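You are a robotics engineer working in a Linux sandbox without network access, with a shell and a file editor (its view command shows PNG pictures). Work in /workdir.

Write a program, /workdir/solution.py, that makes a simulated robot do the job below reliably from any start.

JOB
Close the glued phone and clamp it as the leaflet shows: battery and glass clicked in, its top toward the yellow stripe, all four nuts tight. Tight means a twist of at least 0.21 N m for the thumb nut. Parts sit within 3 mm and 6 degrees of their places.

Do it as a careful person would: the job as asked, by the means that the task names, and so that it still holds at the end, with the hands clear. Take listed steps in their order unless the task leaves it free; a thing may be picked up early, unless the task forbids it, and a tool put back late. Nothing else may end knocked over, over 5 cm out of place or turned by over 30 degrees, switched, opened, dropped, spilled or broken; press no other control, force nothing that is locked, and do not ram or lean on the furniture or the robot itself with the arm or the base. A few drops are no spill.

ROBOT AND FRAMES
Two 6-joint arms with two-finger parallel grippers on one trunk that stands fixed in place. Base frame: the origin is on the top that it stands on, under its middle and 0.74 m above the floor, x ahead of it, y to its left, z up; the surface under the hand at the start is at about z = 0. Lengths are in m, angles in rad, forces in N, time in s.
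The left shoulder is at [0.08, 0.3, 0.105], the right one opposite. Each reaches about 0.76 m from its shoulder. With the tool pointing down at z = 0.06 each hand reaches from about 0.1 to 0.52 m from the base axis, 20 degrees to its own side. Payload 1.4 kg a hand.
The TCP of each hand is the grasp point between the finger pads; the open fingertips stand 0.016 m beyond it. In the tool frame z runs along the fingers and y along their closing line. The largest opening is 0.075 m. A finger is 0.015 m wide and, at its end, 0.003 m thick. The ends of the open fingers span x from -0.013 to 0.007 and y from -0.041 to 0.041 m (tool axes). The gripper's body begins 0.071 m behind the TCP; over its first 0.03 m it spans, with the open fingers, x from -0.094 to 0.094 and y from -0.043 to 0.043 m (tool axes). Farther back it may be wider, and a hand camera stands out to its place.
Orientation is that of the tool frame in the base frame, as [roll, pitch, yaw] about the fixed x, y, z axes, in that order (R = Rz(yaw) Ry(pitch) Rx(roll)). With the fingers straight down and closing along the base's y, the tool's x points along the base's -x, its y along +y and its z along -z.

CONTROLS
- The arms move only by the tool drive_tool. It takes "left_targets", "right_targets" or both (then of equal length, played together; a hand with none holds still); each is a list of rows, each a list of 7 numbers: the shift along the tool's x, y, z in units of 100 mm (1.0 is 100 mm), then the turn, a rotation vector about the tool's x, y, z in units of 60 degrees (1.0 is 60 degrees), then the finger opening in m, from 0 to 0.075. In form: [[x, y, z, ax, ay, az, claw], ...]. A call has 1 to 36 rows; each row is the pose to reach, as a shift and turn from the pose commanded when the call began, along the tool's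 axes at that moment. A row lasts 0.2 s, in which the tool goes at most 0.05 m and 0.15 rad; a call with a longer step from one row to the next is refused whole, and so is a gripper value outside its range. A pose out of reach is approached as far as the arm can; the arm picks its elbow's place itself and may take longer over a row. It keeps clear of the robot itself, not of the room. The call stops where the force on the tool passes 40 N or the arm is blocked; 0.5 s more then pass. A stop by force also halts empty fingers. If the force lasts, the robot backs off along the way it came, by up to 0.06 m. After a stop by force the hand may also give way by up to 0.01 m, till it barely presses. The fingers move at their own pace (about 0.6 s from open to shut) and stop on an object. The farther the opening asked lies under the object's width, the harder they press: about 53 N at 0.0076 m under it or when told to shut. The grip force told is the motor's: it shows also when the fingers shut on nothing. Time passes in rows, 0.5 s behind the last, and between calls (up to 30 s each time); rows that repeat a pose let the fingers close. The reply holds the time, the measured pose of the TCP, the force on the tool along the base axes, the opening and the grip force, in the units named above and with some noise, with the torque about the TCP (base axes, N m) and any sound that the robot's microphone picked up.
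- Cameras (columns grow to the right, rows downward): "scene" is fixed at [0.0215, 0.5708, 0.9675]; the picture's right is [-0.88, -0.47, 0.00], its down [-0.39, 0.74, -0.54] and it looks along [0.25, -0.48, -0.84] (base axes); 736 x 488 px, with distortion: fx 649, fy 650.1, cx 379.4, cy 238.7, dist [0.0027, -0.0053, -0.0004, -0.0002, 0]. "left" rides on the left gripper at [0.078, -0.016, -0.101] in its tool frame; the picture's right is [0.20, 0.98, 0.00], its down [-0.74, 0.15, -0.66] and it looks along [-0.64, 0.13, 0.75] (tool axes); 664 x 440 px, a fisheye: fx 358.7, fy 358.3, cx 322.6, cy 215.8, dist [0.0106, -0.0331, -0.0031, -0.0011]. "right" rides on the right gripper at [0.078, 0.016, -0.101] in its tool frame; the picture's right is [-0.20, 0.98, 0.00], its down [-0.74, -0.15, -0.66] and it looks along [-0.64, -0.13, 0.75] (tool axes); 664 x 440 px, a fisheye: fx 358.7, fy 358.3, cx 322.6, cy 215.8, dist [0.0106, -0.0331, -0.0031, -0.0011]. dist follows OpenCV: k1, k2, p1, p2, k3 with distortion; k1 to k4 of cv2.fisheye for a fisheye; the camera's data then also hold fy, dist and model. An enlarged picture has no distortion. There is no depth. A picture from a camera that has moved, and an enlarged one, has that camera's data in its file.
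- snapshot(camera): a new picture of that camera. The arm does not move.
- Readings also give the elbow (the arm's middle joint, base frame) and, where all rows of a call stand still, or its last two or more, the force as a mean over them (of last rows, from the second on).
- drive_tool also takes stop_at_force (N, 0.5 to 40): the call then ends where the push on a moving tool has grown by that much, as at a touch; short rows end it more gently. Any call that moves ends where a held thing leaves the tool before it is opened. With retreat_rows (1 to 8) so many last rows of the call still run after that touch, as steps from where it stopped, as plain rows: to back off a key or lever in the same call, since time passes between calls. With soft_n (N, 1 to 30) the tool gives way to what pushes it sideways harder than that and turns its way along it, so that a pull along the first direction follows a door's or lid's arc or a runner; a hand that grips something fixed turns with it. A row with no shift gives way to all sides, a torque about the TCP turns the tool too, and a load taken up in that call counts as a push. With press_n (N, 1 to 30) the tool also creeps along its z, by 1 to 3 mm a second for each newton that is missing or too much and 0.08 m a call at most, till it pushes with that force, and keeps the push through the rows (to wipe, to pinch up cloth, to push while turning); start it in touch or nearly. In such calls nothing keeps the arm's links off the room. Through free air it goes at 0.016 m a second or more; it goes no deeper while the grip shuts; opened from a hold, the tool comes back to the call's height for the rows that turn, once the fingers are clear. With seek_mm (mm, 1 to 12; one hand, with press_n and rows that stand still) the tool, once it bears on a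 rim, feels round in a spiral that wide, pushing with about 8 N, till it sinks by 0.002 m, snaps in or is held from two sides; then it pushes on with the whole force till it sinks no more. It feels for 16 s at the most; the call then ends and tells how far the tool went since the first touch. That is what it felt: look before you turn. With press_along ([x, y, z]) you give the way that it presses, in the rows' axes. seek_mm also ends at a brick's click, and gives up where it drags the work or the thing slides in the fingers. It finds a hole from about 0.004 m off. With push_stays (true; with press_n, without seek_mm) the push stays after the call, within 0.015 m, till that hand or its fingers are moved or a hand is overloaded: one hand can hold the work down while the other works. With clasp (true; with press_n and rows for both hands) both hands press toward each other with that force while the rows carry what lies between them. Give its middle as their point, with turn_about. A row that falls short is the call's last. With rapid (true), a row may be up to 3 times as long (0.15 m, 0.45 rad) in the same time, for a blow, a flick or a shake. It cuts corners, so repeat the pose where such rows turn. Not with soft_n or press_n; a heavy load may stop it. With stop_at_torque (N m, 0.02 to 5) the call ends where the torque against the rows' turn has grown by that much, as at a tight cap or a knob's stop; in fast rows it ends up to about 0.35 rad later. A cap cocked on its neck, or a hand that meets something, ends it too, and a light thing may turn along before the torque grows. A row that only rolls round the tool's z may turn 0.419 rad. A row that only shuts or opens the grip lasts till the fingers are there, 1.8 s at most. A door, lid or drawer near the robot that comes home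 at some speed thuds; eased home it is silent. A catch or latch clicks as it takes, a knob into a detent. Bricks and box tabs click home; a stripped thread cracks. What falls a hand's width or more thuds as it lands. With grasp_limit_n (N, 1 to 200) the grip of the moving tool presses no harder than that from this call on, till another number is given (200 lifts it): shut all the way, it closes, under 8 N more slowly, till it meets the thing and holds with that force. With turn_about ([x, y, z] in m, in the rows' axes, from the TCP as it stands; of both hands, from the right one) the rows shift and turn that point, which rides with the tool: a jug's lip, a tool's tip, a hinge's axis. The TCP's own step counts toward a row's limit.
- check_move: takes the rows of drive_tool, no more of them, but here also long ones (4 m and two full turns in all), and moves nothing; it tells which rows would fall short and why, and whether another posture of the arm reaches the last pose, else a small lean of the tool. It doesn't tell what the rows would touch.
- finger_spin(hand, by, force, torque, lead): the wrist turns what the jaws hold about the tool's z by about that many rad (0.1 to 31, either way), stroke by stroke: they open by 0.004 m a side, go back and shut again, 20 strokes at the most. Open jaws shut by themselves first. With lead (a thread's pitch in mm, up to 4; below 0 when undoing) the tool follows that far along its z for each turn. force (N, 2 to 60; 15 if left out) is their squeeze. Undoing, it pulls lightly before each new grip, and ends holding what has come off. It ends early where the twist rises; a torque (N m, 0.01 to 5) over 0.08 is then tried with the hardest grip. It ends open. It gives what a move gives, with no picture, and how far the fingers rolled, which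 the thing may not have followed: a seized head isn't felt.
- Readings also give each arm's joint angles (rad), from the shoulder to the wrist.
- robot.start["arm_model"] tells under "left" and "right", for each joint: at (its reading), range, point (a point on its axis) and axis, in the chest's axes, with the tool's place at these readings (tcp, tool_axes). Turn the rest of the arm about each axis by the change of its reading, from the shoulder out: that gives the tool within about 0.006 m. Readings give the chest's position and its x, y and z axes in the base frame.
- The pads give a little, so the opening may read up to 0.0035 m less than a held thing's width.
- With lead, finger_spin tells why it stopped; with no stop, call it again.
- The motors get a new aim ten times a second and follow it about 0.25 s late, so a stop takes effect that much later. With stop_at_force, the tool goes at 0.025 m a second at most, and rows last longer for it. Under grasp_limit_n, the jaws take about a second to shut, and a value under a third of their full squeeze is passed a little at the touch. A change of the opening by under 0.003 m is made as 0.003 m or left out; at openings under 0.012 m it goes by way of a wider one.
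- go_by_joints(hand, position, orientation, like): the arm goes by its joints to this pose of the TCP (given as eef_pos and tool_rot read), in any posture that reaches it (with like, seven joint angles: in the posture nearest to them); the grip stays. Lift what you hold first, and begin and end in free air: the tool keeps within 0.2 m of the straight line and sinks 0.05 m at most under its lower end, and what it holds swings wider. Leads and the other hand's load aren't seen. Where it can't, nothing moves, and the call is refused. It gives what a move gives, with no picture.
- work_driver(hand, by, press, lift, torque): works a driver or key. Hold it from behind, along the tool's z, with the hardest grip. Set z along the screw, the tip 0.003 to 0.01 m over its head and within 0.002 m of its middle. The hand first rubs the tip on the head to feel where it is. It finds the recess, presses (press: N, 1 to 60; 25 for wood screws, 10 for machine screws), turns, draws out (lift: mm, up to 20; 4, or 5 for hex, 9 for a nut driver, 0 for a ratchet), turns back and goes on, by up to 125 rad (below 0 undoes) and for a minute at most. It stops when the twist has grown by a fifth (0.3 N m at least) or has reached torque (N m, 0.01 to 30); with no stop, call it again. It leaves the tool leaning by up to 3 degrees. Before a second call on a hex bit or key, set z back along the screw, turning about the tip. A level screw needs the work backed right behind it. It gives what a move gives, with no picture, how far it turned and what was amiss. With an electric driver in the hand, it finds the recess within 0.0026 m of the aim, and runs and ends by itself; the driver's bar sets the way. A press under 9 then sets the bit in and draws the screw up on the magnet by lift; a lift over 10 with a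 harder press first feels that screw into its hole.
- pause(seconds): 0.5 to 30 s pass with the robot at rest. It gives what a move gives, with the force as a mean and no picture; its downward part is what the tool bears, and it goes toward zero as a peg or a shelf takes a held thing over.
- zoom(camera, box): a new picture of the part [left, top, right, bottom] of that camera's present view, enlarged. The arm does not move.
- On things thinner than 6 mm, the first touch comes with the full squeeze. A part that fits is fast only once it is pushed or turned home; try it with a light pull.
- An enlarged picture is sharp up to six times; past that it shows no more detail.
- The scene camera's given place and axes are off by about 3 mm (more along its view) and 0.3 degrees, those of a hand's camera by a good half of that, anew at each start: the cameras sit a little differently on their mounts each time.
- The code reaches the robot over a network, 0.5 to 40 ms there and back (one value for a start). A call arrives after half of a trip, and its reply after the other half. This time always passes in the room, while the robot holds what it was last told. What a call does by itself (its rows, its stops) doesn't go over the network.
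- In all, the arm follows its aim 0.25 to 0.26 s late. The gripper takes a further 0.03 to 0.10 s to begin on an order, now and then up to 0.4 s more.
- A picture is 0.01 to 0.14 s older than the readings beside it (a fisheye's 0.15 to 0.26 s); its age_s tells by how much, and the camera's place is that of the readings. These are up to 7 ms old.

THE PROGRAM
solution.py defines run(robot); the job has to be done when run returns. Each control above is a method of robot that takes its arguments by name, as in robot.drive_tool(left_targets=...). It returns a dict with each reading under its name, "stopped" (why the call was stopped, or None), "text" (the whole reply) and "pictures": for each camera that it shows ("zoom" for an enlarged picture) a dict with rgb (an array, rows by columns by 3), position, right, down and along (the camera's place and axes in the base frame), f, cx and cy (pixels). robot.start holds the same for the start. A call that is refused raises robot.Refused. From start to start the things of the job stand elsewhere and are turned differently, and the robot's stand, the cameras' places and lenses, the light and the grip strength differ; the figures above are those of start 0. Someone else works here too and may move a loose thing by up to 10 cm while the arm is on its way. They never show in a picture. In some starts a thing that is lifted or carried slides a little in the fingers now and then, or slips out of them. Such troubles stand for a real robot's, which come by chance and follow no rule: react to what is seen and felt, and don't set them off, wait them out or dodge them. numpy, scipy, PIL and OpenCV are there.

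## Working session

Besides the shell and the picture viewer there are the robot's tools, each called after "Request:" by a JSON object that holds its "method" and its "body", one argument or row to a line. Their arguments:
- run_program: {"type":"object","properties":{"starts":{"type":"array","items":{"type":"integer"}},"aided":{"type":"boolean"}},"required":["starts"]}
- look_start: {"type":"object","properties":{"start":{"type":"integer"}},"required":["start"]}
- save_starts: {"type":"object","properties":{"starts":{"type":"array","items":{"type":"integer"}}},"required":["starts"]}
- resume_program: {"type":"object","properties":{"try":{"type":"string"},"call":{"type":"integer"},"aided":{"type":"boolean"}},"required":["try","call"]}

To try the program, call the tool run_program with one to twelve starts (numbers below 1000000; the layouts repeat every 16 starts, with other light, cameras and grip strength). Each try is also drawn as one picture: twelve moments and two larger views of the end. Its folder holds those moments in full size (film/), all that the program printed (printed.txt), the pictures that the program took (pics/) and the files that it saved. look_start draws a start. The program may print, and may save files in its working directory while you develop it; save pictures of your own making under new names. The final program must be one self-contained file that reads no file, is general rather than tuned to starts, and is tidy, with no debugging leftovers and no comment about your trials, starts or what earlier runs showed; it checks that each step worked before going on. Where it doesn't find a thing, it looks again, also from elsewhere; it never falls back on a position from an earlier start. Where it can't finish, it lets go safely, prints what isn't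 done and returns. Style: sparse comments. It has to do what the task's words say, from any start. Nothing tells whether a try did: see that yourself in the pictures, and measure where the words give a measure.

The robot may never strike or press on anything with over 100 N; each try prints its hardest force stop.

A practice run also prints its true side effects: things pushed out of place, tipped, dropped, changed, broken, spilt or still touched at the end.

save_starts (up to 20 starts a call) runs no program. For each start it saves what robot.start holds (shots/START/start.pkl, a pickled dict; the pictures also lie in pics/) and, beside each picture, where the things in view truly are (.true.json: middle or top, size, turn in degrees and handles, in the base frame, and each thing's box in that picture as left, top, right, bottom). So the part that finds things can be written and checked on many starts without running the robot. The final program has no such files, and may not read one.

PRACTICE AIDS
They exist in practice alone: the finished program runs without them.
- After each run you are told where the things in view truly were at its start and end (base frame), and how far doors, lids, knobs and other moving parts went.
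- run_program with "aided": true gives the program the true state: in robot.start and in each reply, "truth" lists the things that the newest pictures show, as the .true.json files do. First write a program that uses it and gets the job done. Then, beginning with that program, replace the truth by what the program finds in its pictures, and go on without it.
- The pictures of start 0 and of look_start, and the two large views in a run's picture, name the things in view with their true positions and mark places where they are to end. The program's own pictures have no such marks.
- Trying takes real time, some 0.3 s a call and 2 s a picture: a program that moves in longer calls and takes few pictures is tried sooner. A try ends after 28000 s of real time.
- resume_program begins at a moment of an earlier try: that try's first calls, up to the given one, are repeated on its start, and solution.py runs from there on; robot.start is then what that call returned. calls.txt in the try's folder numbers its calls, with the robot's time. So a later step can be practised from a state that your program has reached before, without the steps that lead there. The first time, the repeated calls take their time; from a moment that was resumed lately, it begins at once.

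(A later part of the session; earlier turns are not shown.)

```bash
cd /workdir; for d in runs/023_start{44,49,50,53,57,59,61}; do echo "== $d"; awk '{print $2}' $d/calls.txt | sort | uniq -c | sort -rn | tr '\n' ' '; echo; done; head -5 runs/023_start50/calls.txt | cut -c1-200; grep -E "TROUBLE|FORGET|STOP" runs/023_start59/log.txt runs/023_start50/log.txt | cut -c1-200
```

```text
== runs/023_start44
      6 682.8       6 137.1       6 1342.7       6 1340.3       5 903.8       5 902.2       5 899.1       5 899.0       5 897.5       5 895.8       5 892.6       5 689.0       5 687.4       5 679.8       5 1338.1       5 1338.0       5 1335.8       5 1335.7       5 119.1       5 119.0       5 1127.7       5 1126.0       5 1124.3       4 903.9       4 902.3       4 900.7       4 900.6       4 897.4       4 895.9       4 894.2       4 891.0       4 888.6       4 688.9       4 685.9       4 685.8       4 684.4       4 684.3       4 682.9       4 681.3       4 677.8       4 137.0       4 114.7       4 114.6       4 1129.3       4 1127.6       4 1075.1       4 1075.0       3 997.2       3 969.4       3 942.6       3 915.8       3 901.8       3 898.6       3 897.0       3 895.4       3 894.3       3 892.7       3 891.1       3 890.9       3 888.8       3 888.7       3 886.7       3 879.8       3 872.6       3 866.8       3 865.2       3 845.8       3 838.5       3 819.6       3 805.2       3 796.9       3 788.6       3 779.2       3 751.4       3 726.9       3 688.5       3 687.3       3 687.0       3 682.4       3 681.4       3 681.2       3 680.9       3 679.7       3 678.9       3 677.9       3 677.7       3 676.3       3 669.2       3 667.5       3 665.0       3 644.8       3 637.3       3 632.3       3 614.7       3 609.8       3 604.9       3 601.5       3 598.9       3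 596.3       3 573.2       3 568.8       3 567.5       3 563.9       3 562.7       3 559.7       3 555.0       3 552.3       3 549.9       3 532.0       3 527.3       3 523.0       3 518.3       3 516.5       3 487.7       3 485.3       3 482.9       3 481.4       3 465.0       3 460.5       3 456.0       3 452.0       3 45.7       3 431.6       3 427.0       3 425.3       3 416.5       3 369.2       3 364.6       3 348.6       3 345.3       3 319.9       3 301.4       3 296.8       3 295.4       3 294.1       3 292.6       3 289.8       3 255.9       3 251.5       3 248.4       3 239.9       3 237.4       3 208.6       3 202.2       3 199.7       3 196.2       3 193.3       3 176.5       3 172.1       3 170.5       3 169.2       3 167.9       3 166.6       3 1579.3       3 1571.0       3 1562.8       3 1558.9       3 1547.9       3 1539.2       3 1535.0       3 1526.1       3 1517.5       3 1512.2       3 1503.3       3 1476.5       3 1456.1       3 1415.6       3 1395.4       3 1373.4       3 1353.3       3 1343.8       3 1341.4       3 1340.2       3 1336.8       3 1334.0       3 1323.7       3 1310.6       3 1304.7       3 1300.9       3 1278.8       3 1243.3       3 1233.2       3 1223.1       3 1201.5       3 1161.2       3 1142.1       3 114.5       3 1129.4       3 1129.2       3 1128.8       3 1127.1       3 1125.9       3 1125.5       3 1124.4       3 1116.8       3 1115.2       3 1111.4       3 1108.7       3 1106.9       3 1101.5       3 1099.9       3 1074.6       3 1064.7       3 1045.7       3 1025.4       3 1016.2       3 1006.7       2 911.5       2 905.0       2 903.4       2 900.2       2 894.1       2 893.7       2 892.5       2 892.1       2 89.5       2 889.8       2 878.3       2 859.5       2 853.9       2 852.3       2 850.9       2 84.3       2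 79.8       2 73.6       2 700.2       2 690.1       2 687.5       2 685.4       2 684.2       2 684.0       2 679.9       2 67.5       2 656.6       2 651.7       2 649.3       2 640.3       2 635.9       2 630.7       2 626.3       2 62.1       2 618.6       2 616.1       2 6.9       2 587.0       2 585.5       2 584.0       2 577.8       2 57.9       2 561.1       2 539.6       2 537.8       2 535.2       2 53.0       2 506.5       2 504.7       2 497.8       2 493.3       2 49.4       2 488.9       2 477.4       2 473.0       2 471.2       2 468.3       2 453.5       2 447.5       2 443.1       2 441.3       2 439.3       2 435.7       2 422.6       2 413.6       2 408.1       2 404.8       2 401.9       2 400.0       2 40.3       2 395.3       2 381.2       2 379.0       2 374.1       2 363.1       2 36.7       2 358.3       2 354.7       2 332.0       2 330.6       2 328.4       2 323.7       2 306.4       2 304.2       2 297.0       2 284.9       2 278.0       2 275.1       2 266.0       2 260.3       2 25.9       2 245.8       2 231.9       2 225.4       2 221.8       2 218.5       2 213.8       2 21.8       2 203.8       2 189.5       2 185.1       2 183.5       2 180.5       2 163.7       2 16.6       2 1584.9       2 157.0       2 1566.7       2 1543.8       2 1524.0       2 152.6       2 1501.2       2 150.8       2 1497.0       2 1492.9       2 1445.9       2 144.9       2 1435.7       2 136.5       2 1351.2       2 1342.8       2 1342.6       2 1339.1       2 1326.7       2 1316.8       2 1298.7       2 1293.8       2 1289.4       2 1285.6       2 1284.2       2 1262.3       2 126.5       2 12.5       2 1181.3       2 1137.8       2 1130.4       2 1126.1       2 1123.8       2 1110.1       2 1085.5       2 1082.8       2 1081.3       2 1075.2       2 106.2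       2 102.0       1 999.7       1 998.6       1 994.3       1 993.2       1 990.3       1 989.2       1 988.0       1 985.1       1 984.0       1 981.1       1 980.0       1 978.9       1 975.9       1 974.8       1 971.9       1 970.8       1 97.3       1 97.2       1 966.4       1 965.3       1 962.4       1 961.3       1 958.4       1 957.2       1 954.3       1 953.2       1 952.1       1 949.2       1 948.0       1 945.1       1 944.0       1 939.7       1 938.5       1 935.6       1 934.5       1 933.4       1 930.5       1 929.4       1 926.4       1 925.3       1 924.2       1 921.3       1 920.1       1 92.9       1 92.1       1 917.2       1 913.9       1 912.8       1 910.5       1 905.4       1 904.9       1 903.7       1 903.3       1 902.1       1 900.8       1 900.5       1 900.1       1 90.9       1 90.4       1 897.6       1 896.0       1 894.4       1 893.8       1 892.2       1 89.7       1 89.6       1 889.9       1 885.2       1 883.6       1 882.5       1 88.5       1 878.4       1 877.2       1 876.1       1 875.0       1 873.9       1 871.5       1 870.3       1 869.2       1 868.1       1 864.2       1 86.6       1 86.3       1 857.8       1 856.2       1 855.1       1 851.0       1 849.9       1 846.4       1 844.3       1 842.7       1 841.6       1 84.5       1 839.9       1 835.6       1 834.5       1 833.0       1 831.3       1 83.3       1 829.5       1 827.8       1 826.1       1 824.4       1 822.7       1 821.0       1 816.7       1 815.6       1 814.0       1 812.3       1 810.6       1 808.9       1 806.6       1 802.3       1 801.2       1 8.6       1 8.5       1 8.2       1 798.3       1 794.0       1 792.9       1 789.9       1 785.7       1 784.6       1 781.6       1 780.5       1 776.2       1 775.1       1 772.2       1 771.1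       1 770.0       1 767.0       1 765.9       1 763.0       1 761.9       1 760.8       1 76.1       1 757.9       1 756.8       1 753.8       1 752.7       1 748.5       1 747.3       1 744.4       1 743.3       1 740.4       1 739.3       1 736.3       1 735.2       1 732.3       1 731.2       1 728.3       1 724.0       1 722.9       1 720.0       1 72.6       1 718.8       1 715.9       1 714.8       1 711.9       1 710.8       1 709.7       1 706.7       1 705.6       1 702.7       1 701.6       1 700.3       1 70.3       1 7.4       1 698.3       1 697.1       1 697.0       1 696.0       1 690.3       1 690.0       1 69.9       1 688.8       1 686.0       1 685.7       1 685.5       1 683.9       1 674.8       1 673.2       1 672.1       1 664.0       1 661.1       1 661.0       1 66.5       1 659.3       1 657.8       1 655.1       1 654.0       1 652.9       1 650.3       1 648.3       1 645.4       1 643.3       1 642.0       1 640.4       1 64.1       1 639.0       1 636.0       1 634.8       1 633.7       1 630.6       1 63.8       1 63.7       1 63.5       1 63.2       1 63.0       1 629.6       1 624.6       1 623.1       1 622.0       1 620.8       1 62.9       1 619.7       1 617.2       1 613.6       1 611.1       1 61.1       1 608.2       1 606.7       1 603.6       1 600.4       1 595.3       1 590.4       1 590.3       1 588.6       1 584.1       1 583.0       1 578.3       1 577.7       1 576.2       1 574.7       1 570.6       1 561.2       1 556.8       1 553.8       1 55.6       1 55.4       1 55.2       1 55.1       1 548.9       1 545.2       1 545.1       1 543.4       1 541.9       1 540.8       1 54.1       1 536.4       1 534.2       1 532.5       1 530.4       1 53.9       1 528.9       1 524.8       1 521.9       1 520.8       1 52.0       1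 519.6       1 515.5       1 509.8       1 509.7       1 508.0       1 503.3       1 502.9       1 502.8       1 501.8       1 5.9       1 498.3       1 497.9       1 496.3       1 494.8       1 493.4       1 490.6       1 49.5       1 489.0       1 486.6       1 484.2       1 480.4       1 48.4       1 475.7       1 474.2       1 469.8       1 467.3       1 465.6       1 463.5       1 462.2       1 457.9       1 454.9       1 453.6       1 451.0       1 445.8       1 444.2       1 44.7       1 439.9       1 438.3       1 430.1       1 428.6       1 424.2       1 422.7       1 421.5       1 420.4       1 419.3       1 418.2       1 413.7       1 412.6       1 406.4       1 403.1       1 400.5       1 40.5       1 399.0       1 395.7       1 395.4       1 393.8       1 392.3       1 390.6       1 39.3       1 389.1       1 387.5       1 386.0       1 384.5       1 383.0       1 378.0       1 370.5       1 367.7       1 366.4       1 363.0       1 361.9       1 360.8       1 36.8       1 359.7       1 358.4       1 357.2       1 356.1       1 354.8       1 353.6       1 352.5       1 351.4       1 350.2       1 35.7       1 344.3       1 339.6       1 339.5       1 336.4       1 334.7       1 333.2       1 329.2       1 327.4       1 321.0       1 32.4       1 32.3       1 318.4       1 316.9       1 315.2       1 313.6       1 312.1       1 310.6       1 309.1       1 307.6       1 303.2       1 301.9       1 3.6       1 3.5       1 299.9       1 298.6       1 29.0       1 288.8       1 283.2       1 281.6       1 280.5       1 279.4       1 279.3       1 276.6       1 276.1       1 274.1       1 272.8       1 272.7       1 271.2       1 269.7       1 268.6       1 267.5       1 267.0       1 266.8       1 265.0       1 26.1       1 256.7       1 254.4       1 252.9       1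 250.2       1 247.3       1 245.9       1 244.7       1 243.6       1 242.5       1 241.4       1 24.9       1 236.4       1 228.8       1 227.0       1 224.1       1 222.9       1 220.3       1 22.1       1 218.7       1 217.5       1 209.3       1 207.1       1 205.6       1 203.9       1 201.0       1 20.8       1 198.6       1 197.5       1 192.3       1 187.8       1 186.3       1 182.0       1 179.5       1 177.0       1 174.9       1 173.6       1 163.8       1 162.7       1 16.7       1 1588.0       1 1580.5       1 1577.8       1 1576.3       1 1575.2       1 1573.4       1 1572.3       1 1569.1       1 1568.0       1 1565.7       1 1563.2       1 1561.8       1 1559.2       1 1557.4       1 1556.0       1 1554.9       1 1553.2       1 1551.5       1 1550.4       1 155.3       1 1549.3       1 1546.2       1 1545.0       1 1542.8       1 1539.6       1 1538.2       1 1535.3       1 1533.4       1 1531.9       1 1530.8       1 153.8       1 1529.1       1 1527.4       1 1523.0       1 1517.9       1 1516.5       1 1512.6       1 1510.7       1 1509.2       1 1508.1       1 1506.3       1 1504.6       1 1500.2       1 15.6       1 1497.5       1 1497.1       1 1496.0       1 1493.3       1 1493.0       1 1491.4       1 1490.1       1 149.3       1 1489.2       1 1487.5       1 1485.8       1 1484.0       1 1482.3       1 1480.6       1 1478.9       1 1477.8       1 1473.2       1 1472.1       1 1470.5       1 1468.8       1 1467.1       1 1465.4       1 1463.7       1 1462.0       1 1459.7       1 1458.5       1 1457.4       1 1452.8       1 1451.7       1 1448.4       1 1447.3       1 1446.0       1 1442.6       1 1441.5       1 1438.2       1 1437.1       1 1435.8       1 1432.4       1 1431.3       1 143.9       1 1428.0       1 1426.9       1 1425.8       1 1422.4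       1 1421.3       1 142.6       1 142.3       1 1418.0       1 1416.9       1 1412.3       1 1411.2       1 1407.8       1 1406.7       1 1405.6       1 1402.3       1 1401.2       1 140.8       1 1397.9       1 1396.8       1 1392.1       1 1391.2       1 139.2       1 1387.9       1 1386.8       1 1385.6       1 1384.5       1 1381.2       1 1380.3       1 138.1       1 1377.0       1 1375.8       1 1374.7       1 1370.1       1 1369.0       1 1365.7       1 1364.5       1 1363.4       1 1360.1       1 1359.0       1 1355.7       1 1354.6       1 1350.2       1 135.0       1 1344.9       1 1340.4       1 1339.2       1 1332.5       1 1331.2       1 1330.1       1 133.7       1 1326.8       1 1325.4       1 1322.4       1 1321.1       1 132.6       1 1319.8       1 1318.4       1 1316.9       1 1315.5       1 1314.2       1 1313.1       1 1312.0       1 131.4       1 1309.5       1 1308.4       1 1307.3       1 1306.2       1 1303.5       1 1302.4       1 130.3       1 1298.8       1 1297.7       1 1292.1       1 1290.6       1 129.0       1 1287.9       1 1286.8       1 1284.3       1 1283.2       1 1279.1       1 1277.2       1 1275.9       1 1274.8       1 1273.3       1 1271.6       1 1269.9       1 1268.2       1 1266.5       1 1264.7       1 1263.6       1 1262.4       1 1259.0       1 1257.9       1 1256.4       1 1254.7       1 1253.0       1 1251.3       1 125.5       1 1249.6       1 1247.8       1 1245.7       1 1244.6       1 1240.0       1 1238.9       1 1235.6       1 1234.5       1 1229.9       1 1229.0       1 1225.7       1 1224.4       1 1219.8       1 1218.7       1 1215.3       1 1214.2       1 1213.1       1 1212.0       1 121.4       1 121.2       1 1208.7       1 1207.6       1 1204.3       1 1202.8       1 120.1       1 12.9       1 1198.2       1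 1197.1       1 1193.8       1 1192.6       1 1191.5       1 1188.2       1 1187.1       1 1183.8       1 1182.7       1 1181.4       1 118.8       1 1178.0       1 1176.9       1 1173.6       1 1172.5       1 1171.3       1 1168.0       1 1166.9       1 1163.6       1 1162.5       1 1157.8       1 1156.7       1 1153.4       1 1152.3       1 115.7       1 1149.0       1 1147.8       1 1144.5       1 1143.4       1 1140.2       1 1139.0       1 1136.8       1 1130.9       1 1130.5       1 1127.8       1 1124.5       1 1124.2       1 1123.7       1 1122.2       1 1120.7       1 112.8       1 1119.6       1 1114.0       1 1112.9       1 1110.2       1 111.3       1 1105.8       1 1104.6       1 1103.5       1 110.2       1 11.5       1 1098.9       1 1092.2       1 1092.1       1 1090.4       1 109.0       1 1088.9       1 1087.8       1 1086.7       1 1084.0       1 1081.5       1 1080.3       1 108.9       1 1076.4       1 1076.2       1 1073.1       1 1071.5       1 1070.4       1 107.4       1 1068.9       1 1067.2       1 1066.1       1 1061.8       1 1060.7       1 1059.1       1 1057.4       1 1055.7       1 1054.0       1 1052.2       1 1050.5       1 1048.8       1 1047.1       1 1042.8       1 1041.7       1 1040.2       1 104.8       1 1038.4       1 1036.7       1 1035.0       1 1033.3       1 1031.6       1 103.0       1 1029.8       1 1027.9       1 1026.8       1 1022.5       1 1021.6       1 1018.7       1 1017.6       1 1013.2       1 1012.1       1 101.0       1 1009.2       1 1008.1       1 1003.8       1 1002.6       1 1.6       1 0.0 
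< truncated lines 3-14 >
...      1 907.9       1 906.3       1 902.6       1 901.5       1 900.3       1 90.1       1 896.6       1 895.0       1 891.3       1 890.2       1 89.6       1 889.0       1 883.8       1 882.7       1 88.5       1 88.4       1 879.0       1 877.9       1 876.7       1 873.0       1 871.9       1 87.4       1 868.1       1 866.8       1 861.6       1 860.1       1 856.4       1 855.2       1 853.9       1 850.1       1 848.9       1 845.2       1 844.1       1 842.9       1 84.9       1 839.2       1 837.6       1 833.9       1 832.8       1 831.7       1 83.9       1 83.8       1 828.3       1 827.2       1 824.8       1 82.8       1 817.9       1 816.5       1 815.9       1 814.8       1 812.7       1 811.4       1 810.6       1 809.0       1 807.9       1 807.5       1 804.6       1 803.1       1 802.0       1 80.5       1 8.3       1 799.5       1 796.8       1 795.6       1 794.5       1 793.1       1 790.6       1 79.6       1 79.5       1 79.4       1 789.5       1 788.4       1 787.2       1 783.0       1 777.4       1 775.9       1 775.8       1 774.3       1 774.2       1 772.9       1 771.8       1 77.8       1 766.5       1 765.9       1 764.3       1 762.9       1 761.4       1 759.8       1 756.8       1 755.7       1 754.6       1 753.4       1 750.7       1 748.1       1 746.9       1 745.8       1 744.7       1 743.4       1 742.2       1 74.9       1 74.8       1 739.6       1 737.9       1 736.8       1 735.6       1 732.9       1 731.4       1 730.3       1 729.2       1 727.9       1 726.5       1 725.3       1 724.1       1 723.0       1 721.9       1 718.9       1 717.8       1 711.9       1 710.4       1 71.7       1 707.7       1 705.1       1 704.0       1 700.7       1 700.6       1 70.6       1 7.6       1 695.7       1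 695.2       1 693.6       1 692.0       1 69.7       1 688.5       1 686.5       1 684.9       1 683.8       1 682.7       1 681.5       1 680.4       1 68.5       1 678.9       1 677.7       1 676.6       1 675.4       1 672.5       1 669.1       1 667.3       1 664.2       1 659.4       1 656.6       1 655.5       1 654.4       1 653.2       1 65.4       1 65.2       1 65.0       1 649.8       1 648.0       1 644.7       1 643.0       1 641.8       1 640.6       1 64.6       1 639.5       1 638.4       1 635.5       1 634.3       1 633.2       1 63.6       1 63.4       1 628.6       1 627.6       1 619.3       1 617.6       1 616.1       1 612.0       1 611.9       1 611.8       1 610.8       1 61.0       1 604.5       1 601.8       1 600.4       1 598.6       1 596.1       1 593.0       1 591.4       1 587.8       1 582.5       1 581.0       1 576.6       1 575.5       1 57.9       1 57.8       1 568.6       1 567.6       1 566.1       1 564.8       1 560.2       1 558.3       1 557.1       1 556.0       1 550.8       1 546.9       1 544.9       1 543.8       1 542.7       1 541.5       1 540.4       1 54.5       1 54.0       1 539.3       1 538.1       1 537.0       1 534.2       1 534.1       1 532.8       1 530.1       1 53.9       1 53.7       1 53.5       1 525.6       1 525.5       1 522.4       1 520.3       1 518.8       1 517.4       1 514.7       1 511.8       1 507.2       1 506.2       1 502.7       1 502.6       1 500.9       1 50.5       1 5.8       1 496.1       1 495.5       1 495.4       1 494.4       1 486.7       1 481.8       1 481.1       1 48.3       1 479.6       1 478.3       1 474.1       1 472.5       1 471.0       1 47.3       1 469.9       1 468.8       1 467.5       1 464.6       1 463.5       1 457.4       1 452.6       1 450.7       1 450.6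       1 449.6       1 447.1       1 445.4       1 443.9       1 442.4       1 440.6       1 44.6       1 437.5       1 434.8       1 433.7       1 432.6       1 431.4       1 43.5       1 429.8       1 428.7       1 427.6       1 426.4       1 425.3       1 423.7       1 422.5       1 421.4       1 420.2       1 419.1       1 415.0       1 413.9       1 408.8       1 408.7       1 405.6       1 403.8       1 402.3       1 399.6       1 395.9       1 394.6       1 391.9       1 391.8       1 39.3       1 389.1       1 387.1       1 385.8       1 384.1       1 382.6       1 381.0       1 38.2       1 379.5       1 377.9       1 373.0       1 371.7       1 369.4       1 367.9       1 365.1       1 363.7       1 362.5       1 358.1       1 351.4       1 35.7       1 349.8       1 348.7       1 344.7       1 342.5       1 34.6       1 338.0       1 337.9       1 332.2       1 330.3       1 328.9       1 327.2       1 325.7       1 324.1       1 322.6       1 321.1       1 319.5       1 315.5       1 311.1       1 309.1       1 307.6       1 305.9       1 304.5       1 303.0       1 301.9       1 300.8       1 298.3       1 295.8       1 294.6       1 293.5       1 292.4       1 291.1       1 289.9       1 288.7       1 287.6       1 286.5       1 285.0       1 280.9       1 273.9       1 272.2       1 270.7       1 27.9       1 269.6       1 268.4       1 265.9       1 263.2       1 262.8       1 262.1       1 262.0       1 261.0       1 253.7       1 251.2       1 25.2       1 249.6       1 248.2       1 246.6       1 243.7       1 241.1       1 24.2       1 239.7       1 236.1       1 229.6       1 228.0       1 223.7       1 222.2       1 221.1       1 216.6       1 216.5       1 211.6       1 21.5       1 209.4       1 208.0       1 204.7       1 20.4       1 198.0       1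 192.7       1 192.6       1 189.5       1 187.7       1 183.1       1 181.1       1 177.3       1 175.6       1 174.2       1 172.9       1 171.6       1 170.4       1 169.3       1 168.0       1 1664.8       1 1662.3       1 1660.7       1 1659.1       1 1657.5       1 1656.4       1 1654.7       1 1653.2       1 1650.1       1 1648.4       1 1646.9       1 164.7       1 1639.8       1 1637.8       1 1636.2       1 1635.1       1 1633.4       1 1631.2       1 1629.4       1 1627.7       1 1627.6       1 1626.6       1 1620.9       1 1618.6       1 1615.0       1 1614.9       1 1610.8       1 1610.5       1 1608.9       1 1607.3       1 1606.2       1 1604.5       1 1603.1       1 1600.1       1 16.2       1 1598.1       1 1597.8       1 1596.7       1 1594.2       1 1594.1       1 1588.4       1 1586.6       1 1585.0       1 1583.5       1 1582.3       1 1580.6       1 158.2       1 1578.3       1 1576.3       1 1573.9       1 1571.0       1 1569.3       1 1568.2       1 1564.3       1 1561.6       1 1560.1       1 156.6       1 1559.0       1 1557.4       1 1555.7       1 1554.0       1 1552.2       1 1550.5       1 1549.4       1 1548.3       1 1547.1       1 1542.8       1 1541.6       1 1540.1       1 1538.4       1 1536.6       1 1534.9       1 1533.2       1 1531.4       1 1529.7       1 1528.0       1 1526.9       1 1522.5       1 1521.0       1 152.5       1 1519.5       1 1516.1       1 1515.0       1 1513.9       1 1509.5       1 1508.4       1 1505.5       1 1504.3       1 1500.0       1 150.2       1 15.1       1 1498.8       1 1495.9       1 1494.8       1 1493.7       1 1492.3       1 1489.3       1 1488.0       1 1485.0       1 1483.9       1 1482.8       1 1481.7       1 1480.5       1 1479.4       1 1476.5       1 1475.3       1 1471.6       1 1470.5       1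 1469.3       1 1468.2       1 1465.3       1 1464.2       1 1461.2       1 1460.1       1 1459.0       1 1457.8       1 1456.5       1 1453.5       1 1452.3       1 1449.4       1 1448.3       1 1447.2       1 1444.2       1 1443.3       1 1440.3       1 144.7       1 1439.2       1 1438.1       1 1437.0       1 1434.0       1 1432.9       1 1430.0       1 143.8       1 1428.8       1 1427.7       1 1423.3       1 1422.2       1 142.3       1 1418.5       1 1417.4       1 1416.2       1 1415.1       1 1414.0       1 1412.8       1 1409.9       1 1409.0       1 1406.0       1 1404.9       1 1403.8       1 1400.8       1 140.8       1 1399.7       1 1396.0       1 1394.8       1 1391.5       1 1390.2       1 1390.1       1 1389.1       1 1383.8       1 1382.5       1 1381.8       1 1380.5       1 1380.3       1 1377.5       1 1376.4       1 1372.1       1 1370.8       1 1369.9       1 1361.8       1 1360.7       1 136.4       1 1359.2       1 1357.6       1 1356.4       1 1355.3       1 1354.2       1 135.3       1 1349.9       1 1348.8       1 1343.7       1 1342.2       1 1338.0       1 1336.5       1 1333.8       1 1333.7       1 1331.2       1 1330.8       1 1329.3       1 1328.0       1 1326.9       1 1325.3       1 1323.6       1 1321.9       1 132.8       1 1317.2       1 1316.0       1 1314.5       1 1311.2       1 131.7       1 1309.9       1 1306.5       1 1305.6       1 1302.2       1 130.6       1 1297.6       1 1296.4       1 1293.1       1 1292.0       1 129.5       1 1287.3       1 1286.2       1 1282.8       1 1281.7       1 128.1       1 1278.3       1 1277.2       1 1273.9       1 1272.6       1 1269.2       1 1268.1       1 1264.7       1 1263.6       1 1260.3       1 1259.2       1 1255.8       1 1254.7       1 1253.3       1 1250.0       1 1248.9       1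 1245.6       1 1244.4       1 1241.1       1 1240.0       1 124.3       1 1236.7       1 1232.0       1 1230.8       1 1227.5       1 1226.4       1 1223.0       1 1221.9       1 1218.6       1 1217.5       1 1216.3       1 1213.0       1 1210.6       1 1205.5       1 1205.0       1 1203.7       1 1202.3       1 1201.5       1 12.4       1 1199.9       1 1198.6       1 1197.4       1 1194.2       1 1191.6       1 1188.3       1 1187.2       1 1182.1       1 1182.0       1 1180.3       1 1178.8       1 1174.6       1 1173.5       1 1170.2       1 1169.7       1 1168.1       1 1166.8       1 1165.6       1 1164.1       1 1162.4       1 1160.7       1 116.8       1 1158.9       1 1157.8       1 1156.4       1 1153.1       1 1152.0       1 1150.4       1 115.3       1 1148.7       1 1147.0       1 1145.3       1 1143.5       1 1141.8       1 1139.7       1 1138.4       1 1135.0       1 1133.9       1 1130.5       1 1129.1       1 1125.8       1 1124.7       1 1121.3       1 1120.2       1 112.5       1 112.4       1 1119.1       1 1117.8       1 1114.4       1 1113.2       1 111.1       1 1109.9       1 1108.8       1 1105.5       1 1104.3       1 1101.0       1 11.3       1 1096.3       1 1095.2       1 1091.9       1 1090.7       1 109.3       1 1087.4       1 1086.3       1 1082.9       1 1078.2       1 1077.1       1 1073.8       1 1072.7       1 1069.3       1 1068.2       1 1064.9       1 1063.8       1 1059.0       1 1057.9       1 1054.6       1 1053.5       1 1050.1       1 105.6       1 1049.0       1 1045.7       1 1042.6       1 1040.3       1 104.8       1 1034.6       1 1034.1       1 1031.5       1 1028.6       1 1027.0       1 1025.5       1 1024.3       1 1018.4       1 1017.3       1 1016.1       1 1015.0       1 1012.3       1 1011.2       1 1010.1       1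 101.2       1 1008.9       1 1007.5       1 1006.3       1 1005.2       1 1004.0       1 1002.9       1 1001.2       1 1.5       1 0.0 
1 0.1 s snapshot
2 1.5 s check_move
3 3.4 s drive_tool
4 3.5 s check_move
5 5.8 s drive_tool
runs/023_start59/log.txt:[128] FORGET cradle@[174. -97.   1.]/113/0
runs/023_start59/log.txt:[129] FORGET cradle@[174. -97.   1.]/113/0
runs/023_start59/log.txt:[129] TROUBLE Trouble the cradle isn't where it was in sight take
runs/023_start59/log.txt:[261] TROUBLE Trouble no clear way in carry travel
runs/023_start59/log.txt:[638] STOP stopped in row 7 (right hand): the held thing left the tool; the commanded pose is now the measured one
runs/023_start59/log.txt:[638] TROUBLE Trouble stopped in row 7 (right hand): the held thing left the tool; the commanded pose is now the measured one in follow carry
runs/023_start59/log.txt:[639] FORGET bar@[334.  -8.  63.]/-41/0
runs/023_start59/log.txt:[785] TROUBLE Trouble no clear way in carry travel
runs/023_start59/log.txt:[798] TROUBLE Trouble no clear way in carry travel
runs/023_start59/log.txt:[811] TROUBLE Trouble no clear way in carry travel
runs/023_start59/log.txt:[824] TROUBLE Trouble no clear way in carry travel
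runs/023_start59/log.txt:[837] TROUBLE Trouble no clear way in carry travel
runs/023_start59/log.txt:[850] TROUBLE Trouble no clear way in carry travel
runs/023_start59/log.txt:[863] TROUBLE Trouble no clear way in carry travel
runs/023_start59/log.txt:[876] TROUBLE Trouble no clear way in carry travel
runs/023_start59/log.txt:[889] TROUBLE Trouble no clear way in carry travel
runs/023_start59/log.txt:[902] TROUBLE Trouble no clear way in carry travel
runs/023_start59/log.txt:[915] TROUBLE Trouble no clear way in carry travel
runs/023_start59/log.txt:[1077] TROUBLE Trouble no clear way in carry travel
runs/023_start59/log.txt:[1090] TROUBLE Trouble no clear way in carry travel
runs/023_start59/log.txt:[1103] TROUBLE Trouble no clear way in carry travel
runs/023_start59/log.txt:[1116] TROUBLE Trouble no clear way in carry travel
runs/023_start59/log.txt:[1129] TROUBLE Trouble no clear way in carry travel
runs/023_start59/log.txt:[1142] TROUBLE Trouble no clear way in carry travel
runs/023_start59/log.txt:[1155] TROUBLE Trouble no clear way in carry travel
runs/023_start59/log.txt:[1168] TROUBLE Trouble no clear way in carry travel
runs/023_start59/log.txt:[1335] TROUBLE Trouble no clear way in carry travel
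runs/023_start59/log.txt:[1348] TROUBLE Trouble no clear way in carry travel
runs/023_start59/log.txt:[1361] TROUBLE Trouble no clear way in carry travel
runs/023_start59/log.txt:[1374] TROUBLE Trouble no clear way in carry travel
runs/023_start59/log.txt:[1387] TROUBLE Trouble no clear way in carry travel
runs/023_start59/log.txt:[1400] TROUBLE Trouble no clear way in carry travel
runs/023_start59/log.txt:[1413] TROUBLE Trouble no clear way in carry travel
runs/023_start59/log.txt:[1585] TROUBLE Trouble no clear way in carry travel
runs/023_start59/log.txt:[1658] TROUBLE Trouble no clear way in carry travel
runs/023_start59/log.txt:[1671] TROUBLE Trouble no clear way in carry travel
runs/023_start59/log.txt:[1806] TROUBLE Trouble no clear way in carry travel
runs/023_start59/log.txt:[1819] TROUBLE Trouble no clear way in carry travel
runs/023_start50/log.txt:[903] FORGET nut@[ 287. -189.    0.]/24/0
runs/023_start50/log.txt:[903] FORGET nut@[ 287. -189.    0.]/24/0
runs/023_start50/log.txt:[903] TROUBLE Trouble the nut isn't where it was in sight take
runs/023_start50/log.txt:[1649] TROUBLE Trouble the nut doesn't go down in tighten g
```

```bash
cd /workdir; awk -F'[][]' '$2>=1440 && $2<=1760' runs/023_start50/log.txt | grep -v -E "  (obs|twist)| settle" | cut -c1-150 | head -90
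```

```text
[1443]  = stroke 3.073,0 | right tilt25 slot12:nut
[1447]  = see_seat [ 0.28  0.14  1.44 -0.04  0.07  2.29] | right slot12:nut [0.4 0.4 0.7 0.3 0.3 8. ]
[1451]  = stroke 3.073,0 | right tilt25 slot12:nut
[1455]  = see_seat [ 0.31  0.2   1.13 -0.03  0.06  2.79] | right slot12:nut [0.4 0.4 0.7 0.3 0.3 8. ]
[1459]  = stroke 3.073,0 | right tilt25 slot12:nut
[1463]  = see_seat [0.29 0.14 0.95 0.   0.04 3.18] | right slot12:nut [0.4 0.4 0.7 0.3 0.3 8. ]
[1469]  = stroke 3.073,0 | right tilt25 slot12:nut
[1473]  = see_seat [ 0.3   0.16  0.68 -0.05  0.04  3.25] | right slot12:nut [0.4 0.4 0.7 0.3 0.3 8. ]
[1477]  = stroke 3.073,0 | right tilt25 slot12:nut
[1481]  = see_seat [ 0.29  0.09  0.42 -0.02  0.03  2.74] | right slot12:nut [0.4 0.4 0.7 0.3 0.3 8. ]
[1485]  = stroke 3.073,0 | right tilt25 slot12:nut
[1489]  = see_seat [ 0.25  0.16  0.2  -0.02  0.02  3.73] | right slot12:nut [0.4 0.4 0.7 0.3 0.3 8. ]
[1495]  = stroke 3.073,0.02 | right tilt25 slot12:nut
[1499]  = see_seat [ 0.24  0.17 -0.05 -0.05  0.    3.21] | right slot12:nut [0.4 0.4 0.7 0.3 0.3 8. ]
[1505]  = stroke 3.073,-0.02 | right tilt25 slot12:nut
[1509]  = see_seat [ 0.22  0.13 -0.27 -0.06 -0.02  3.01] | right slot12:nut [0.4 0.4 0.7 0.3 0.3 8. ]
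[1513]  = stroke 3.782,0.4 | right tilt25 slot12:nut
[1518]  = see_seat [ 0.39 -0.14 -0.35  0.01  0.05  7.05] | right slot12:nut [1.  1.  0.3 0.2 0.2 1. ]
[1518] STATE nut
[1518] TIGHTEN slot12:nut
[1520]  = see_seat [ 0.35 -0.09 -0.32  0.01  0.08  7.46] | right slot12:nut [1.  1.  0.3 0.2 0.2 1. ]
[1520] TRAVEL right [497. -58.  99.] 0.0383
[1528]  = see_seat [  0.32  -0.07  -0.3    0.03   0.05 -13.18] | right slot12:nut [0.4 0.4 0.7 0.3 0.3 8. ]
[1533]  = stroke -2.488,0.27 | right tilt20 slot12:nut
[1537]  = see_seat [  0.18  -0.12  -0.22   0.01   0.12 -14.98] | right slot12:nut [0.4 0.4 0.7 0.3 0.3 8. ]
[1544]  = stroke -2.488,0.23 | right tilt20 slot12:nut
[1548]  = see_seat [ 0.14 -0.01 -0.19 -0.01  0.16 13.63] | right slot12:nut [0.4 0.4 0.7 0.3 0.3 8. ]
[1553]  = stroke -2.488,0.24 | right tilt20 slot12:nut
[1557]  = see_seat [ 0.18 -0.   -0.19 -0.02  0.11 13.41] | right slot12:nut [0.4 0.4 0.7 0.3 0.3 8. ]
[1562]  = stroke -2.488,0.18 | right tilt20 slot12:nut
[1566]  = see_seat [ 0.08 -0.06 -0.1  -0.02  0.07 13.5 ] | right slot12:nut [0.4 0.4 0.7 0.3 0.3 8. ]
[1570]  = stroke -2.488,0.17 | right tilt20 slot12:nut
[1574]  = see_seat [ 0.02  0.01 -0.02 -0.01  0.06 13.65] | right slot12:nut [0.4 0.4 0.7 0.3 0.3 8. ]
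[1577]  = stroke -2.488,0.12 | right tilt20 slot12:nut
[1581]  = see_seat [ 0.06 -0.05 -0.1  -0.02  0.12 13.  ] | right slot12:nut [0.4 0.4 0.7 0.3 0.3 8. ]
[1586]  = stroke -2.488,0.16 | right tilt20 slot12:nut
[1590]  = see_seat [ 0.05 -0.02 -0.11  0.    0.14 12.53] | right slot12:nut [0.4 0.4 0.7 0.3 0.3 8. ]
[1593]  = stroke -2.488,0.11 | right tilt20 slot12:nut
[1597]  = see_seat [ 0.1  -0.07 -0.11  0.    0.12 12.5 ] | right slot12:nut [0.4 0.4 0.7 0.3 0.3 8. ]
[1600]  = stroke -2.488,0.05 | right tilt20 slot12:nut
[1604]  = see_seat [ 0.1  -0.04 -0.13  0.    0.14 12.56] | right slot12:nut [0.4 0.4 0.7 0.3 0.3 8. ]
[1609]  = stroke -2.488,0.07 | right tilt20 slot12:nut
[1613]  = see_seat [ 0.07 -0.04 -0.08 -0.01  0.12 11.86] | right slot12:nut [0.4 0.4 0.7 0.3 0.3 8. ]
[1617]  = stroke -2.488,0.01 | right tilt20 slot12:nut
[1621]  = see_seat [ 0.04 -0.06 -0.06  0.    0.12 12.26] | right slot12:nut [0.4 0.4 0.7 0.3 0.3 8. ]
[1628]  = stroke -2.488,-0.08 | right tilt20 slot12:nut
[1632]  = see_seat [ 0.09  0.01 -0.15  0.02  0.14 10.98] | right slot12:nut [0.4 0.4 0.7 0.3 0.3 8. ]
[1637]  = stroke -2.488,-0.1 | right tilt20 slot12:nut
[1641]  = see_seat [ 0.06  0.02 -0.15  0.02  0.14  9.62] | right slot12:nut [0.4 0.4 0.7 0.3 0.3 8. ]
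[1647]  = stroke -2.488,-0.03 | right tilt20 slot12:nut
[1649] TROUBLE Trouble the nut doesn't go down in tighten g
[1649] RECOVER
[1653] STATE nut
[1653] TIGHTEN slot12:nut
[1655]  = see_seat [ 0.26 -0.03 -0.26  0.    0.03  8.04] | right slot12:nut [1.  1.  0.3 0.2 0.2 1. ]
[1655] TRAVEL right [497. -58.  99.] 0.0383
[1665]  = see_seat [ 0.22 -0.02 -0.18  0.03  0.12  9.46] | right slot12:nut [0.4 0.4 0.7 0.3 0.3 8. ]
[1673]  = stroke -2.478,0.08 | right tilt20 slot12:nut
[1677]  = see_seat [ 0.1  -0.03 -0.14 -0.01  0.12  6.65] | right slot12:nut [0.4 0.4 0.7 0.3 0.3 8. ]
[1682]  = stroke -2.303,0.41 | right tilt20 slot12:nut
[1687]  = see_seat [  0.11  -0.15  -0.2    0.02   0.02 -12.15] | right slot12:nut [1.  1.  0.3 0.2 0.2 1. ]
[1687] STATE nut
[1687] TIGHTEN slot13:nut
[1687] TRAVEL right [ 389. -137.  100.] 0.075
[1692]  = see_seat [  0.2   -0.22  -0.69  -0.     0.04 -12.25] | right slot13:nut [1.  1.  0.3 0.2 0.2 1. ]
[1692] TRAVEL right [ 389. -136.   97.] 0.0383
[1699]  = see_seat [  0.19  -0.13  -0.5   -0.06   0.03 -12.85] | right slot13:nut [0.4 0.4 0.7 0.3 0.3 8. ]
[1702]  = stroke 5.197,0.55 | right tilt0 slot13:nut
[1707]  = see_seat [-0.26 -0.2  -0.54 -0.    0.01 -1.49] | right slot13:nut [1.  1.  0.3 0.2 0.2 1. ]
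[1707] STATE nut
[1707] TIGHTEN slot14:nut
[1707] TRAVEL right [419. -31. 100.] 0.075
[1712]  = see_seat [ 0.15  0.11 -0.39 -0.01 -0.01 11.63] | right slot14:nut [1.  1.  0.3 0.2 0.2 1. ]
[1712] TRAVEL right [419. -33.  98.] 0.0383
[1721]  = see_seat [  0.21   0.07  -0.3   -0.06  -0.04 -10.06] | right slot14:nut [0.4 0.4 0.7 0.3 0.3 8. ]
[1727]  = stroke -1.717,0.38 | right tilt10 slot14:nut
[1732]  = see_seat [ 0.22 -0.02 -0.3   0.03 -0.01 -9.12] | right slot14:nut [1.  1.  0.3 0.2 0.2 1. ]
[1732] STATE nut
[1732] TIGHTEN slot15:nut
[1732] TRAVEL right [ 470. -160.  100.] 0.075
[1737]  = see_seat [ 0.16 -0.68 -0.64  0.05 -0.03 -3.73] | right slot15:nut [1.  1.  0.3 0.2 0.2 1. ]
[1737] TRAVEL right [ 470. -162.   98.] 0.0383
[1746]  = see_seat [-0.15 -0.23 -0.57 -0.06 -0.01 -6.16] | right slot15:nut [0.4 0.4 0.7 0.3 0.3 8. ]
[1750]  = stroke -1.461,0.65 | right tilt10 slot15:nut
[1755]  = see_seat [-0.2  -0.23 -0.51  0.02 -0.01  6.91] | right slot15:nut [1.  1.  0.3 0.2 0.2 1. ]
[1755] The phone is closed and clamped.
[1755] RETIRE
[1757] END t 2101.5 real 5114 cpu 156
```

```bash
cd /workdir; awk -F'[][]' '$2>=405 && $2<=470' runs/023_start53/log.txt | grep -v -E "attempt.*FAIL| settle|fall short" | cut -c1-170 | head -40; echo; awk -F'[][]' '$2>=625 && $2<=690' runs/023_start59/log.txt | grep -v -E "attempt.*FAIL| settle|fall short" | cut -c1-170 | head -40
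```

```text
[408]  obs review right pad OK sup 0.88 sh 0.83 n 172 z 3.4 [-2.8 -1.3 -1.7 -0.2  0.1 -0.1] fits 4 0.1s
[408]  obs review right sleeve OK sup 0.93 sh 1.00 n 95 z 0.2 [ 0.  -0.1 -0.1 -0.  -0.   0. ] fits 1 0.0s
[409]  obs look right pad OK sup 0.94 sh 1.00 n 217 z 1.4 [-0.3 -0.3  0.1  0.  -0.1 -0. ] fits 1 0.0s
[411]  obs look right pad OK sup 0.94 sh 0.82 n 181 z 2.5 [ 1.4  0.3 -0.6  0.2 -0.2 -0.1] fits 1 0.0s
[415]  obs look right pad OK sup 0.95 sh 0.80 n 175 z 0.9 [ 0.4 -0.2 -0.5  0.1 -0.1  0.1] fits 1 0.0s
[418] INSERT right slot5:pad [0. 0. 0.]
[418] TRAVEL right [ 348. -242.   95.]
[420] NEWKEYS {'stopped in row 5 (right hand)': 'the held thing left the tool; the commanded pose is now the measured one'}
[420] STOP stopped in row 5 (right hand): the held thing left the tool; the commanded pose is now the measured one
[420] TEXT stopped in row 5 (right hand): the held thing left the tool; the commanded pose is now the measured one
[420] TROUBLE Trouble stopped in row 5 (right hand): the held thing left the tool; the commanded pose is now the measured one in follow carry
[420] RECOVER
[421] FORGET pad@[ 457. -501.   82.]/-78/10
[421] STATE pad
[421] TRAVEL right [ 354. -470.  150.] 0.075
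[425]  obs review right nut OK sup 1.00 sh 0.96 n 142 z 1.6 [-2.5  1.6 -1.9  0.3  0.2  0.1] fits 1 0.0s
[425] TRAVEL right [ 388. -388.  150.] 0.075
[429]  obs review right bar OK sup 0.80 sh 0.47 n 108 z 4.1 [-2.7 -3.5  3.9 -0.2  0.1 -0.2] fits 4 0.1s
[429]  obs review right sleeve OK sup 0.98 sh 0.35 n 34 z 0.6 [ 0.8 -0.1  0.  -0.  -0.1  0.1] fits 1 0.0s
[429] TRAVEL right [ 302. -440.  170.] 0.075
[433]  obs review right base OK sup 0.96 sh 0.29 n 116 z 1.2 [-0.7 -0.2 -0.8 -0.1  0.1  0.1] fits 1 0.1s
[433]  obs review right bar OK sup 0.99 sh 1.00 n 221 z 0.9 [-1.1  0.9  0.2  0.1  0.1  0.1] fits 1 0.0s
[433]  obs review right bar OK sup 0.89 sh 1.00 n 117 z 3.8 [-2.3 -3.1  2.6  0.3  0.1  0.1] fits 4 0.0s
[433]  obs review right nut OK sup 0.97 sh 0.87 n 119 z 0.6 [ 0.2  0.1 -0.1 -0.  -0.  -0. ] fits 1 0.0s
[433]  obs review right nut OK sup 0.99 sh 0.28 n 43 z 1.1 [-0.3  0.2 -0.4 -0.   0.   0.1] fits 1 0.0s
[433]  obs review right sleeve OK sup 0.90 sh 1.00 n 93 z 1.5 [-0.7  0.   0.1  0.   0.   0.1] fits 4 0.0s
[433]  obs review right sleeve OK sup 0.94 sh 1.00 n 96 z 0.6 [-0.1 -0.  -0.1  0.   0.  -0. ] fits 1 0.0s
[433]  obs attempt right pad OK sup 0.86 sh 0.98 n 291 z 1.5 [-0.2 -3.  -0.2 -1.9 -7.6  0.5] fits 3 0.1s
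[434]  = confirm pad@[ 455. -537.    5.]/111/8 | right  pad
[434] TAKE <pad right tilt 20 w 18 cost 1.2 at [ 455. -537.    5.] -> slot 5>
[434] TRAVEL right [ 454. -536.   68.] 0.075 [ 454. -536.   36.]
[438]  obs review right bar OK sup 0.95 sh 0.46 n 127 z 2.0 [-1.7 -2.   0.8 -0.1 -0.1  0. ] fits 1 0.0s
[438]  obs review right pad OK sup 0.93 sh 0.72 n 139 z 2.7 [-2.4  2.2  1.6  0.1 -0.  -0.1] fits 1 0.0s
[438]  obs review right sleeve OK sup 0.99 sh 1.00 n 103 z 3.5 [ 0.5  0.8 -2.5  0.2 -0.1 -0.2] fits 1 0.0s
[438]  obs attempt right bar OK sup 0.61 sh 0.55 n 97 z 1.8 [-7.3 -5.6 -6.7  2.8 -0.5  2.2] fits 3 0.1s
[439]  obs look right pad OK sup 0.97 sh 0.86 n 176 z 1.8 [-0.2 -0.2  0.3  0.1  0.1  0.1] fits 1 0.0s
[441]  obs look right pad OK sup 0.97 sh 0.78 n 161 z 1.2 [-0.2 -0.4  0.8 -0.   0.1 -0.1] fits 1 0.0s
[443]  obs look right pad OK sup 0.95 sh 0.78 n 158 z 1.6 [-1.   0.6  0.2  0.   0.1  0.1] fits 1 0.0s
[446] INSERT right slot5:pad [0. 0. 0.]
[446] TRAVEL right [ 348. -248.   97.]

[629]  obs review right bar OK sup 1.00 sh 1.00 n 118 z 1.1 [0.7 1.3 0.5 0.2 0.  0.1] fits 1 0.0s
[629]  obs review right nut OK sup 0.97 sh 0.66 n 101 z 1.2 [ 0.4 -0.6 -0.4 -0.1 -0.  -0. ] fits 1 0.0s
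[630]  obs look right bar OK sup 1.00 sh 1.00 n 121 z 1.2 [-0.2  0.4  0.1  0.   0.   0.1] fits 1 0.0s
[632]  obs look right bar OK sup 0.99 sh 1.00 n 118 z 2.4 [-0.9 -0.5 -0.8 -0.1  0.1 -0.1] fits 1 0.0s
[634]  obs look right bar OK sup 0.97 sh 0.91 n 120 z 1.1 [-0.6  0.1  0.2  0.   0.1  0.3] fits 1 0.0s
[636] INSERT right slot10:bar [0. 0. 0.]
[636] TRAVEL right [ 370. -137.   92.]
[638] NEWKEYS {'stopped in row 7 (right hand)': 'the held thing left the tool; the commanded pose is now the measured one'}
[638] STOP stopped in row 7 (right hand): the held thing left the tool; the commanded pose is now the measured one
[638] TEXT stopped in row 7 (right hand): the held thing left the tool; the commanded pose is now the measured one
[638] TROUBLE Trouble stopped in row 7 (right hand): the held thing left the tool; the commanded pose is now the measured one in follow carry
[638] RECOVER
[639] FORGET bar@[334.  -8.  63.]/-41/0
[642] STATE bar
[642] TAKE <bar right tilt -20 w 20 cost 5.0 at [ 147. -415.   -0.] -> table [ 140. -440.]>
[642] TRAVEL right [ 141. -440.   47.] 0.075 [ 141. -440.   19.]
[646]  obs review right bar OK sup 1.00 sh 0.74 n 105 z 4.2 [ 4.1 -2.1 -0.2 -0.3 -0.5 -0.2] fits 1 0.0s
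[647]  obs look right bar OK sup 0.99 sh 0.88 n 126 z 2.2 [-0.4 -0.5  1.7  0.   0.1  0. ] fits 1 0.0s
[649]  obs look right bar OK sup 0.97 sh 0.85 n 118 z 1.4 [-0.5 -0.4  0.1 -0.1  0.  -0.2] fits 1 0.0s
[652]  obs look right bar OK sup 0.92 sh 0.83 n 108 z 1.3 [ 0.7 -0.1  0.2 -0.  -0.1  0.1] fits 1 0.0s
[654] SET_DOWN right [ 140. -440.    0.]
[654] TRAVEL right [ 140. -465.   51.]
[666]  obs look right bar OK sup 0.96 sh 0.90 n 125 z 1.0 [-0.1  0.5  0.9 -0.1  0.  -0.3] fits 1 0.0s
[666] STATE bar
[666] TAKE <bar right tilt 0 w 20 cost 1.0 at [ 140. -439.    0.] -> slot 10>
[666] TRAVEL right [ 140. -459.   48.] 0.075 [ 140. -459.   19.]
[670]  obs review right bar OK sup 1.00 sh 0.71 n 94 z 1.6 [-1.1  1.5  0.3  0.1  0.1  0.2] fits 1 0.0s
[671]  obs look right bar OK sup 1.00 sh 0.74 n 100 z 1.5 [-0.2  0.6 -0.  -0.1 -0.   0.1] fits 1 0.0s
[673]  obs look right bar OK sup 0.99 sh 0.80 n 105 z 2.1 [ 0.7  0.6 -0.4 -0.1 -0.  -0.5] fits 1 0.0s
[676]  obs look right bar OK sup 0.98 sh 0.81 n 104 z 1.3 [ 0.  -0.3 -0.3 -0.1 -0.   0.4] fits 1 0.0s
[679] INSERT right slot10:bar [0. 0. 0.]
[679] TRAVEL right [ 387. -124.   93.]
[684]  obs look right base OK sup 0.99 sh 0.43 n 371 z 1.6 [ 1.4 -0.5  0.  -0.1 -0.2 -0.1] held 0.98 [-0.3  0.4 -0.4 -0.3 -1.7  0.4] fits 1 0.2s
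[687]  obs look right base OK sup 0.99 sh 0.43 n 369 z 3.0 [-1.3 -0.1 -0.4 -0.1  0.1  0.1] held 0.99 [ 0.   0.  -0.1 -0.   0.   0. ] fits 1 0.1s
[690]  obs look right base OK sup 0.99 sh 0.44 n 374 z 1.3 [-0.1 -0.5  0.1 -0.1 -0.1 -0. ] held 0.98 [ 0.  0. -0. -0.  0.  0.] fits 1 0.1s
```

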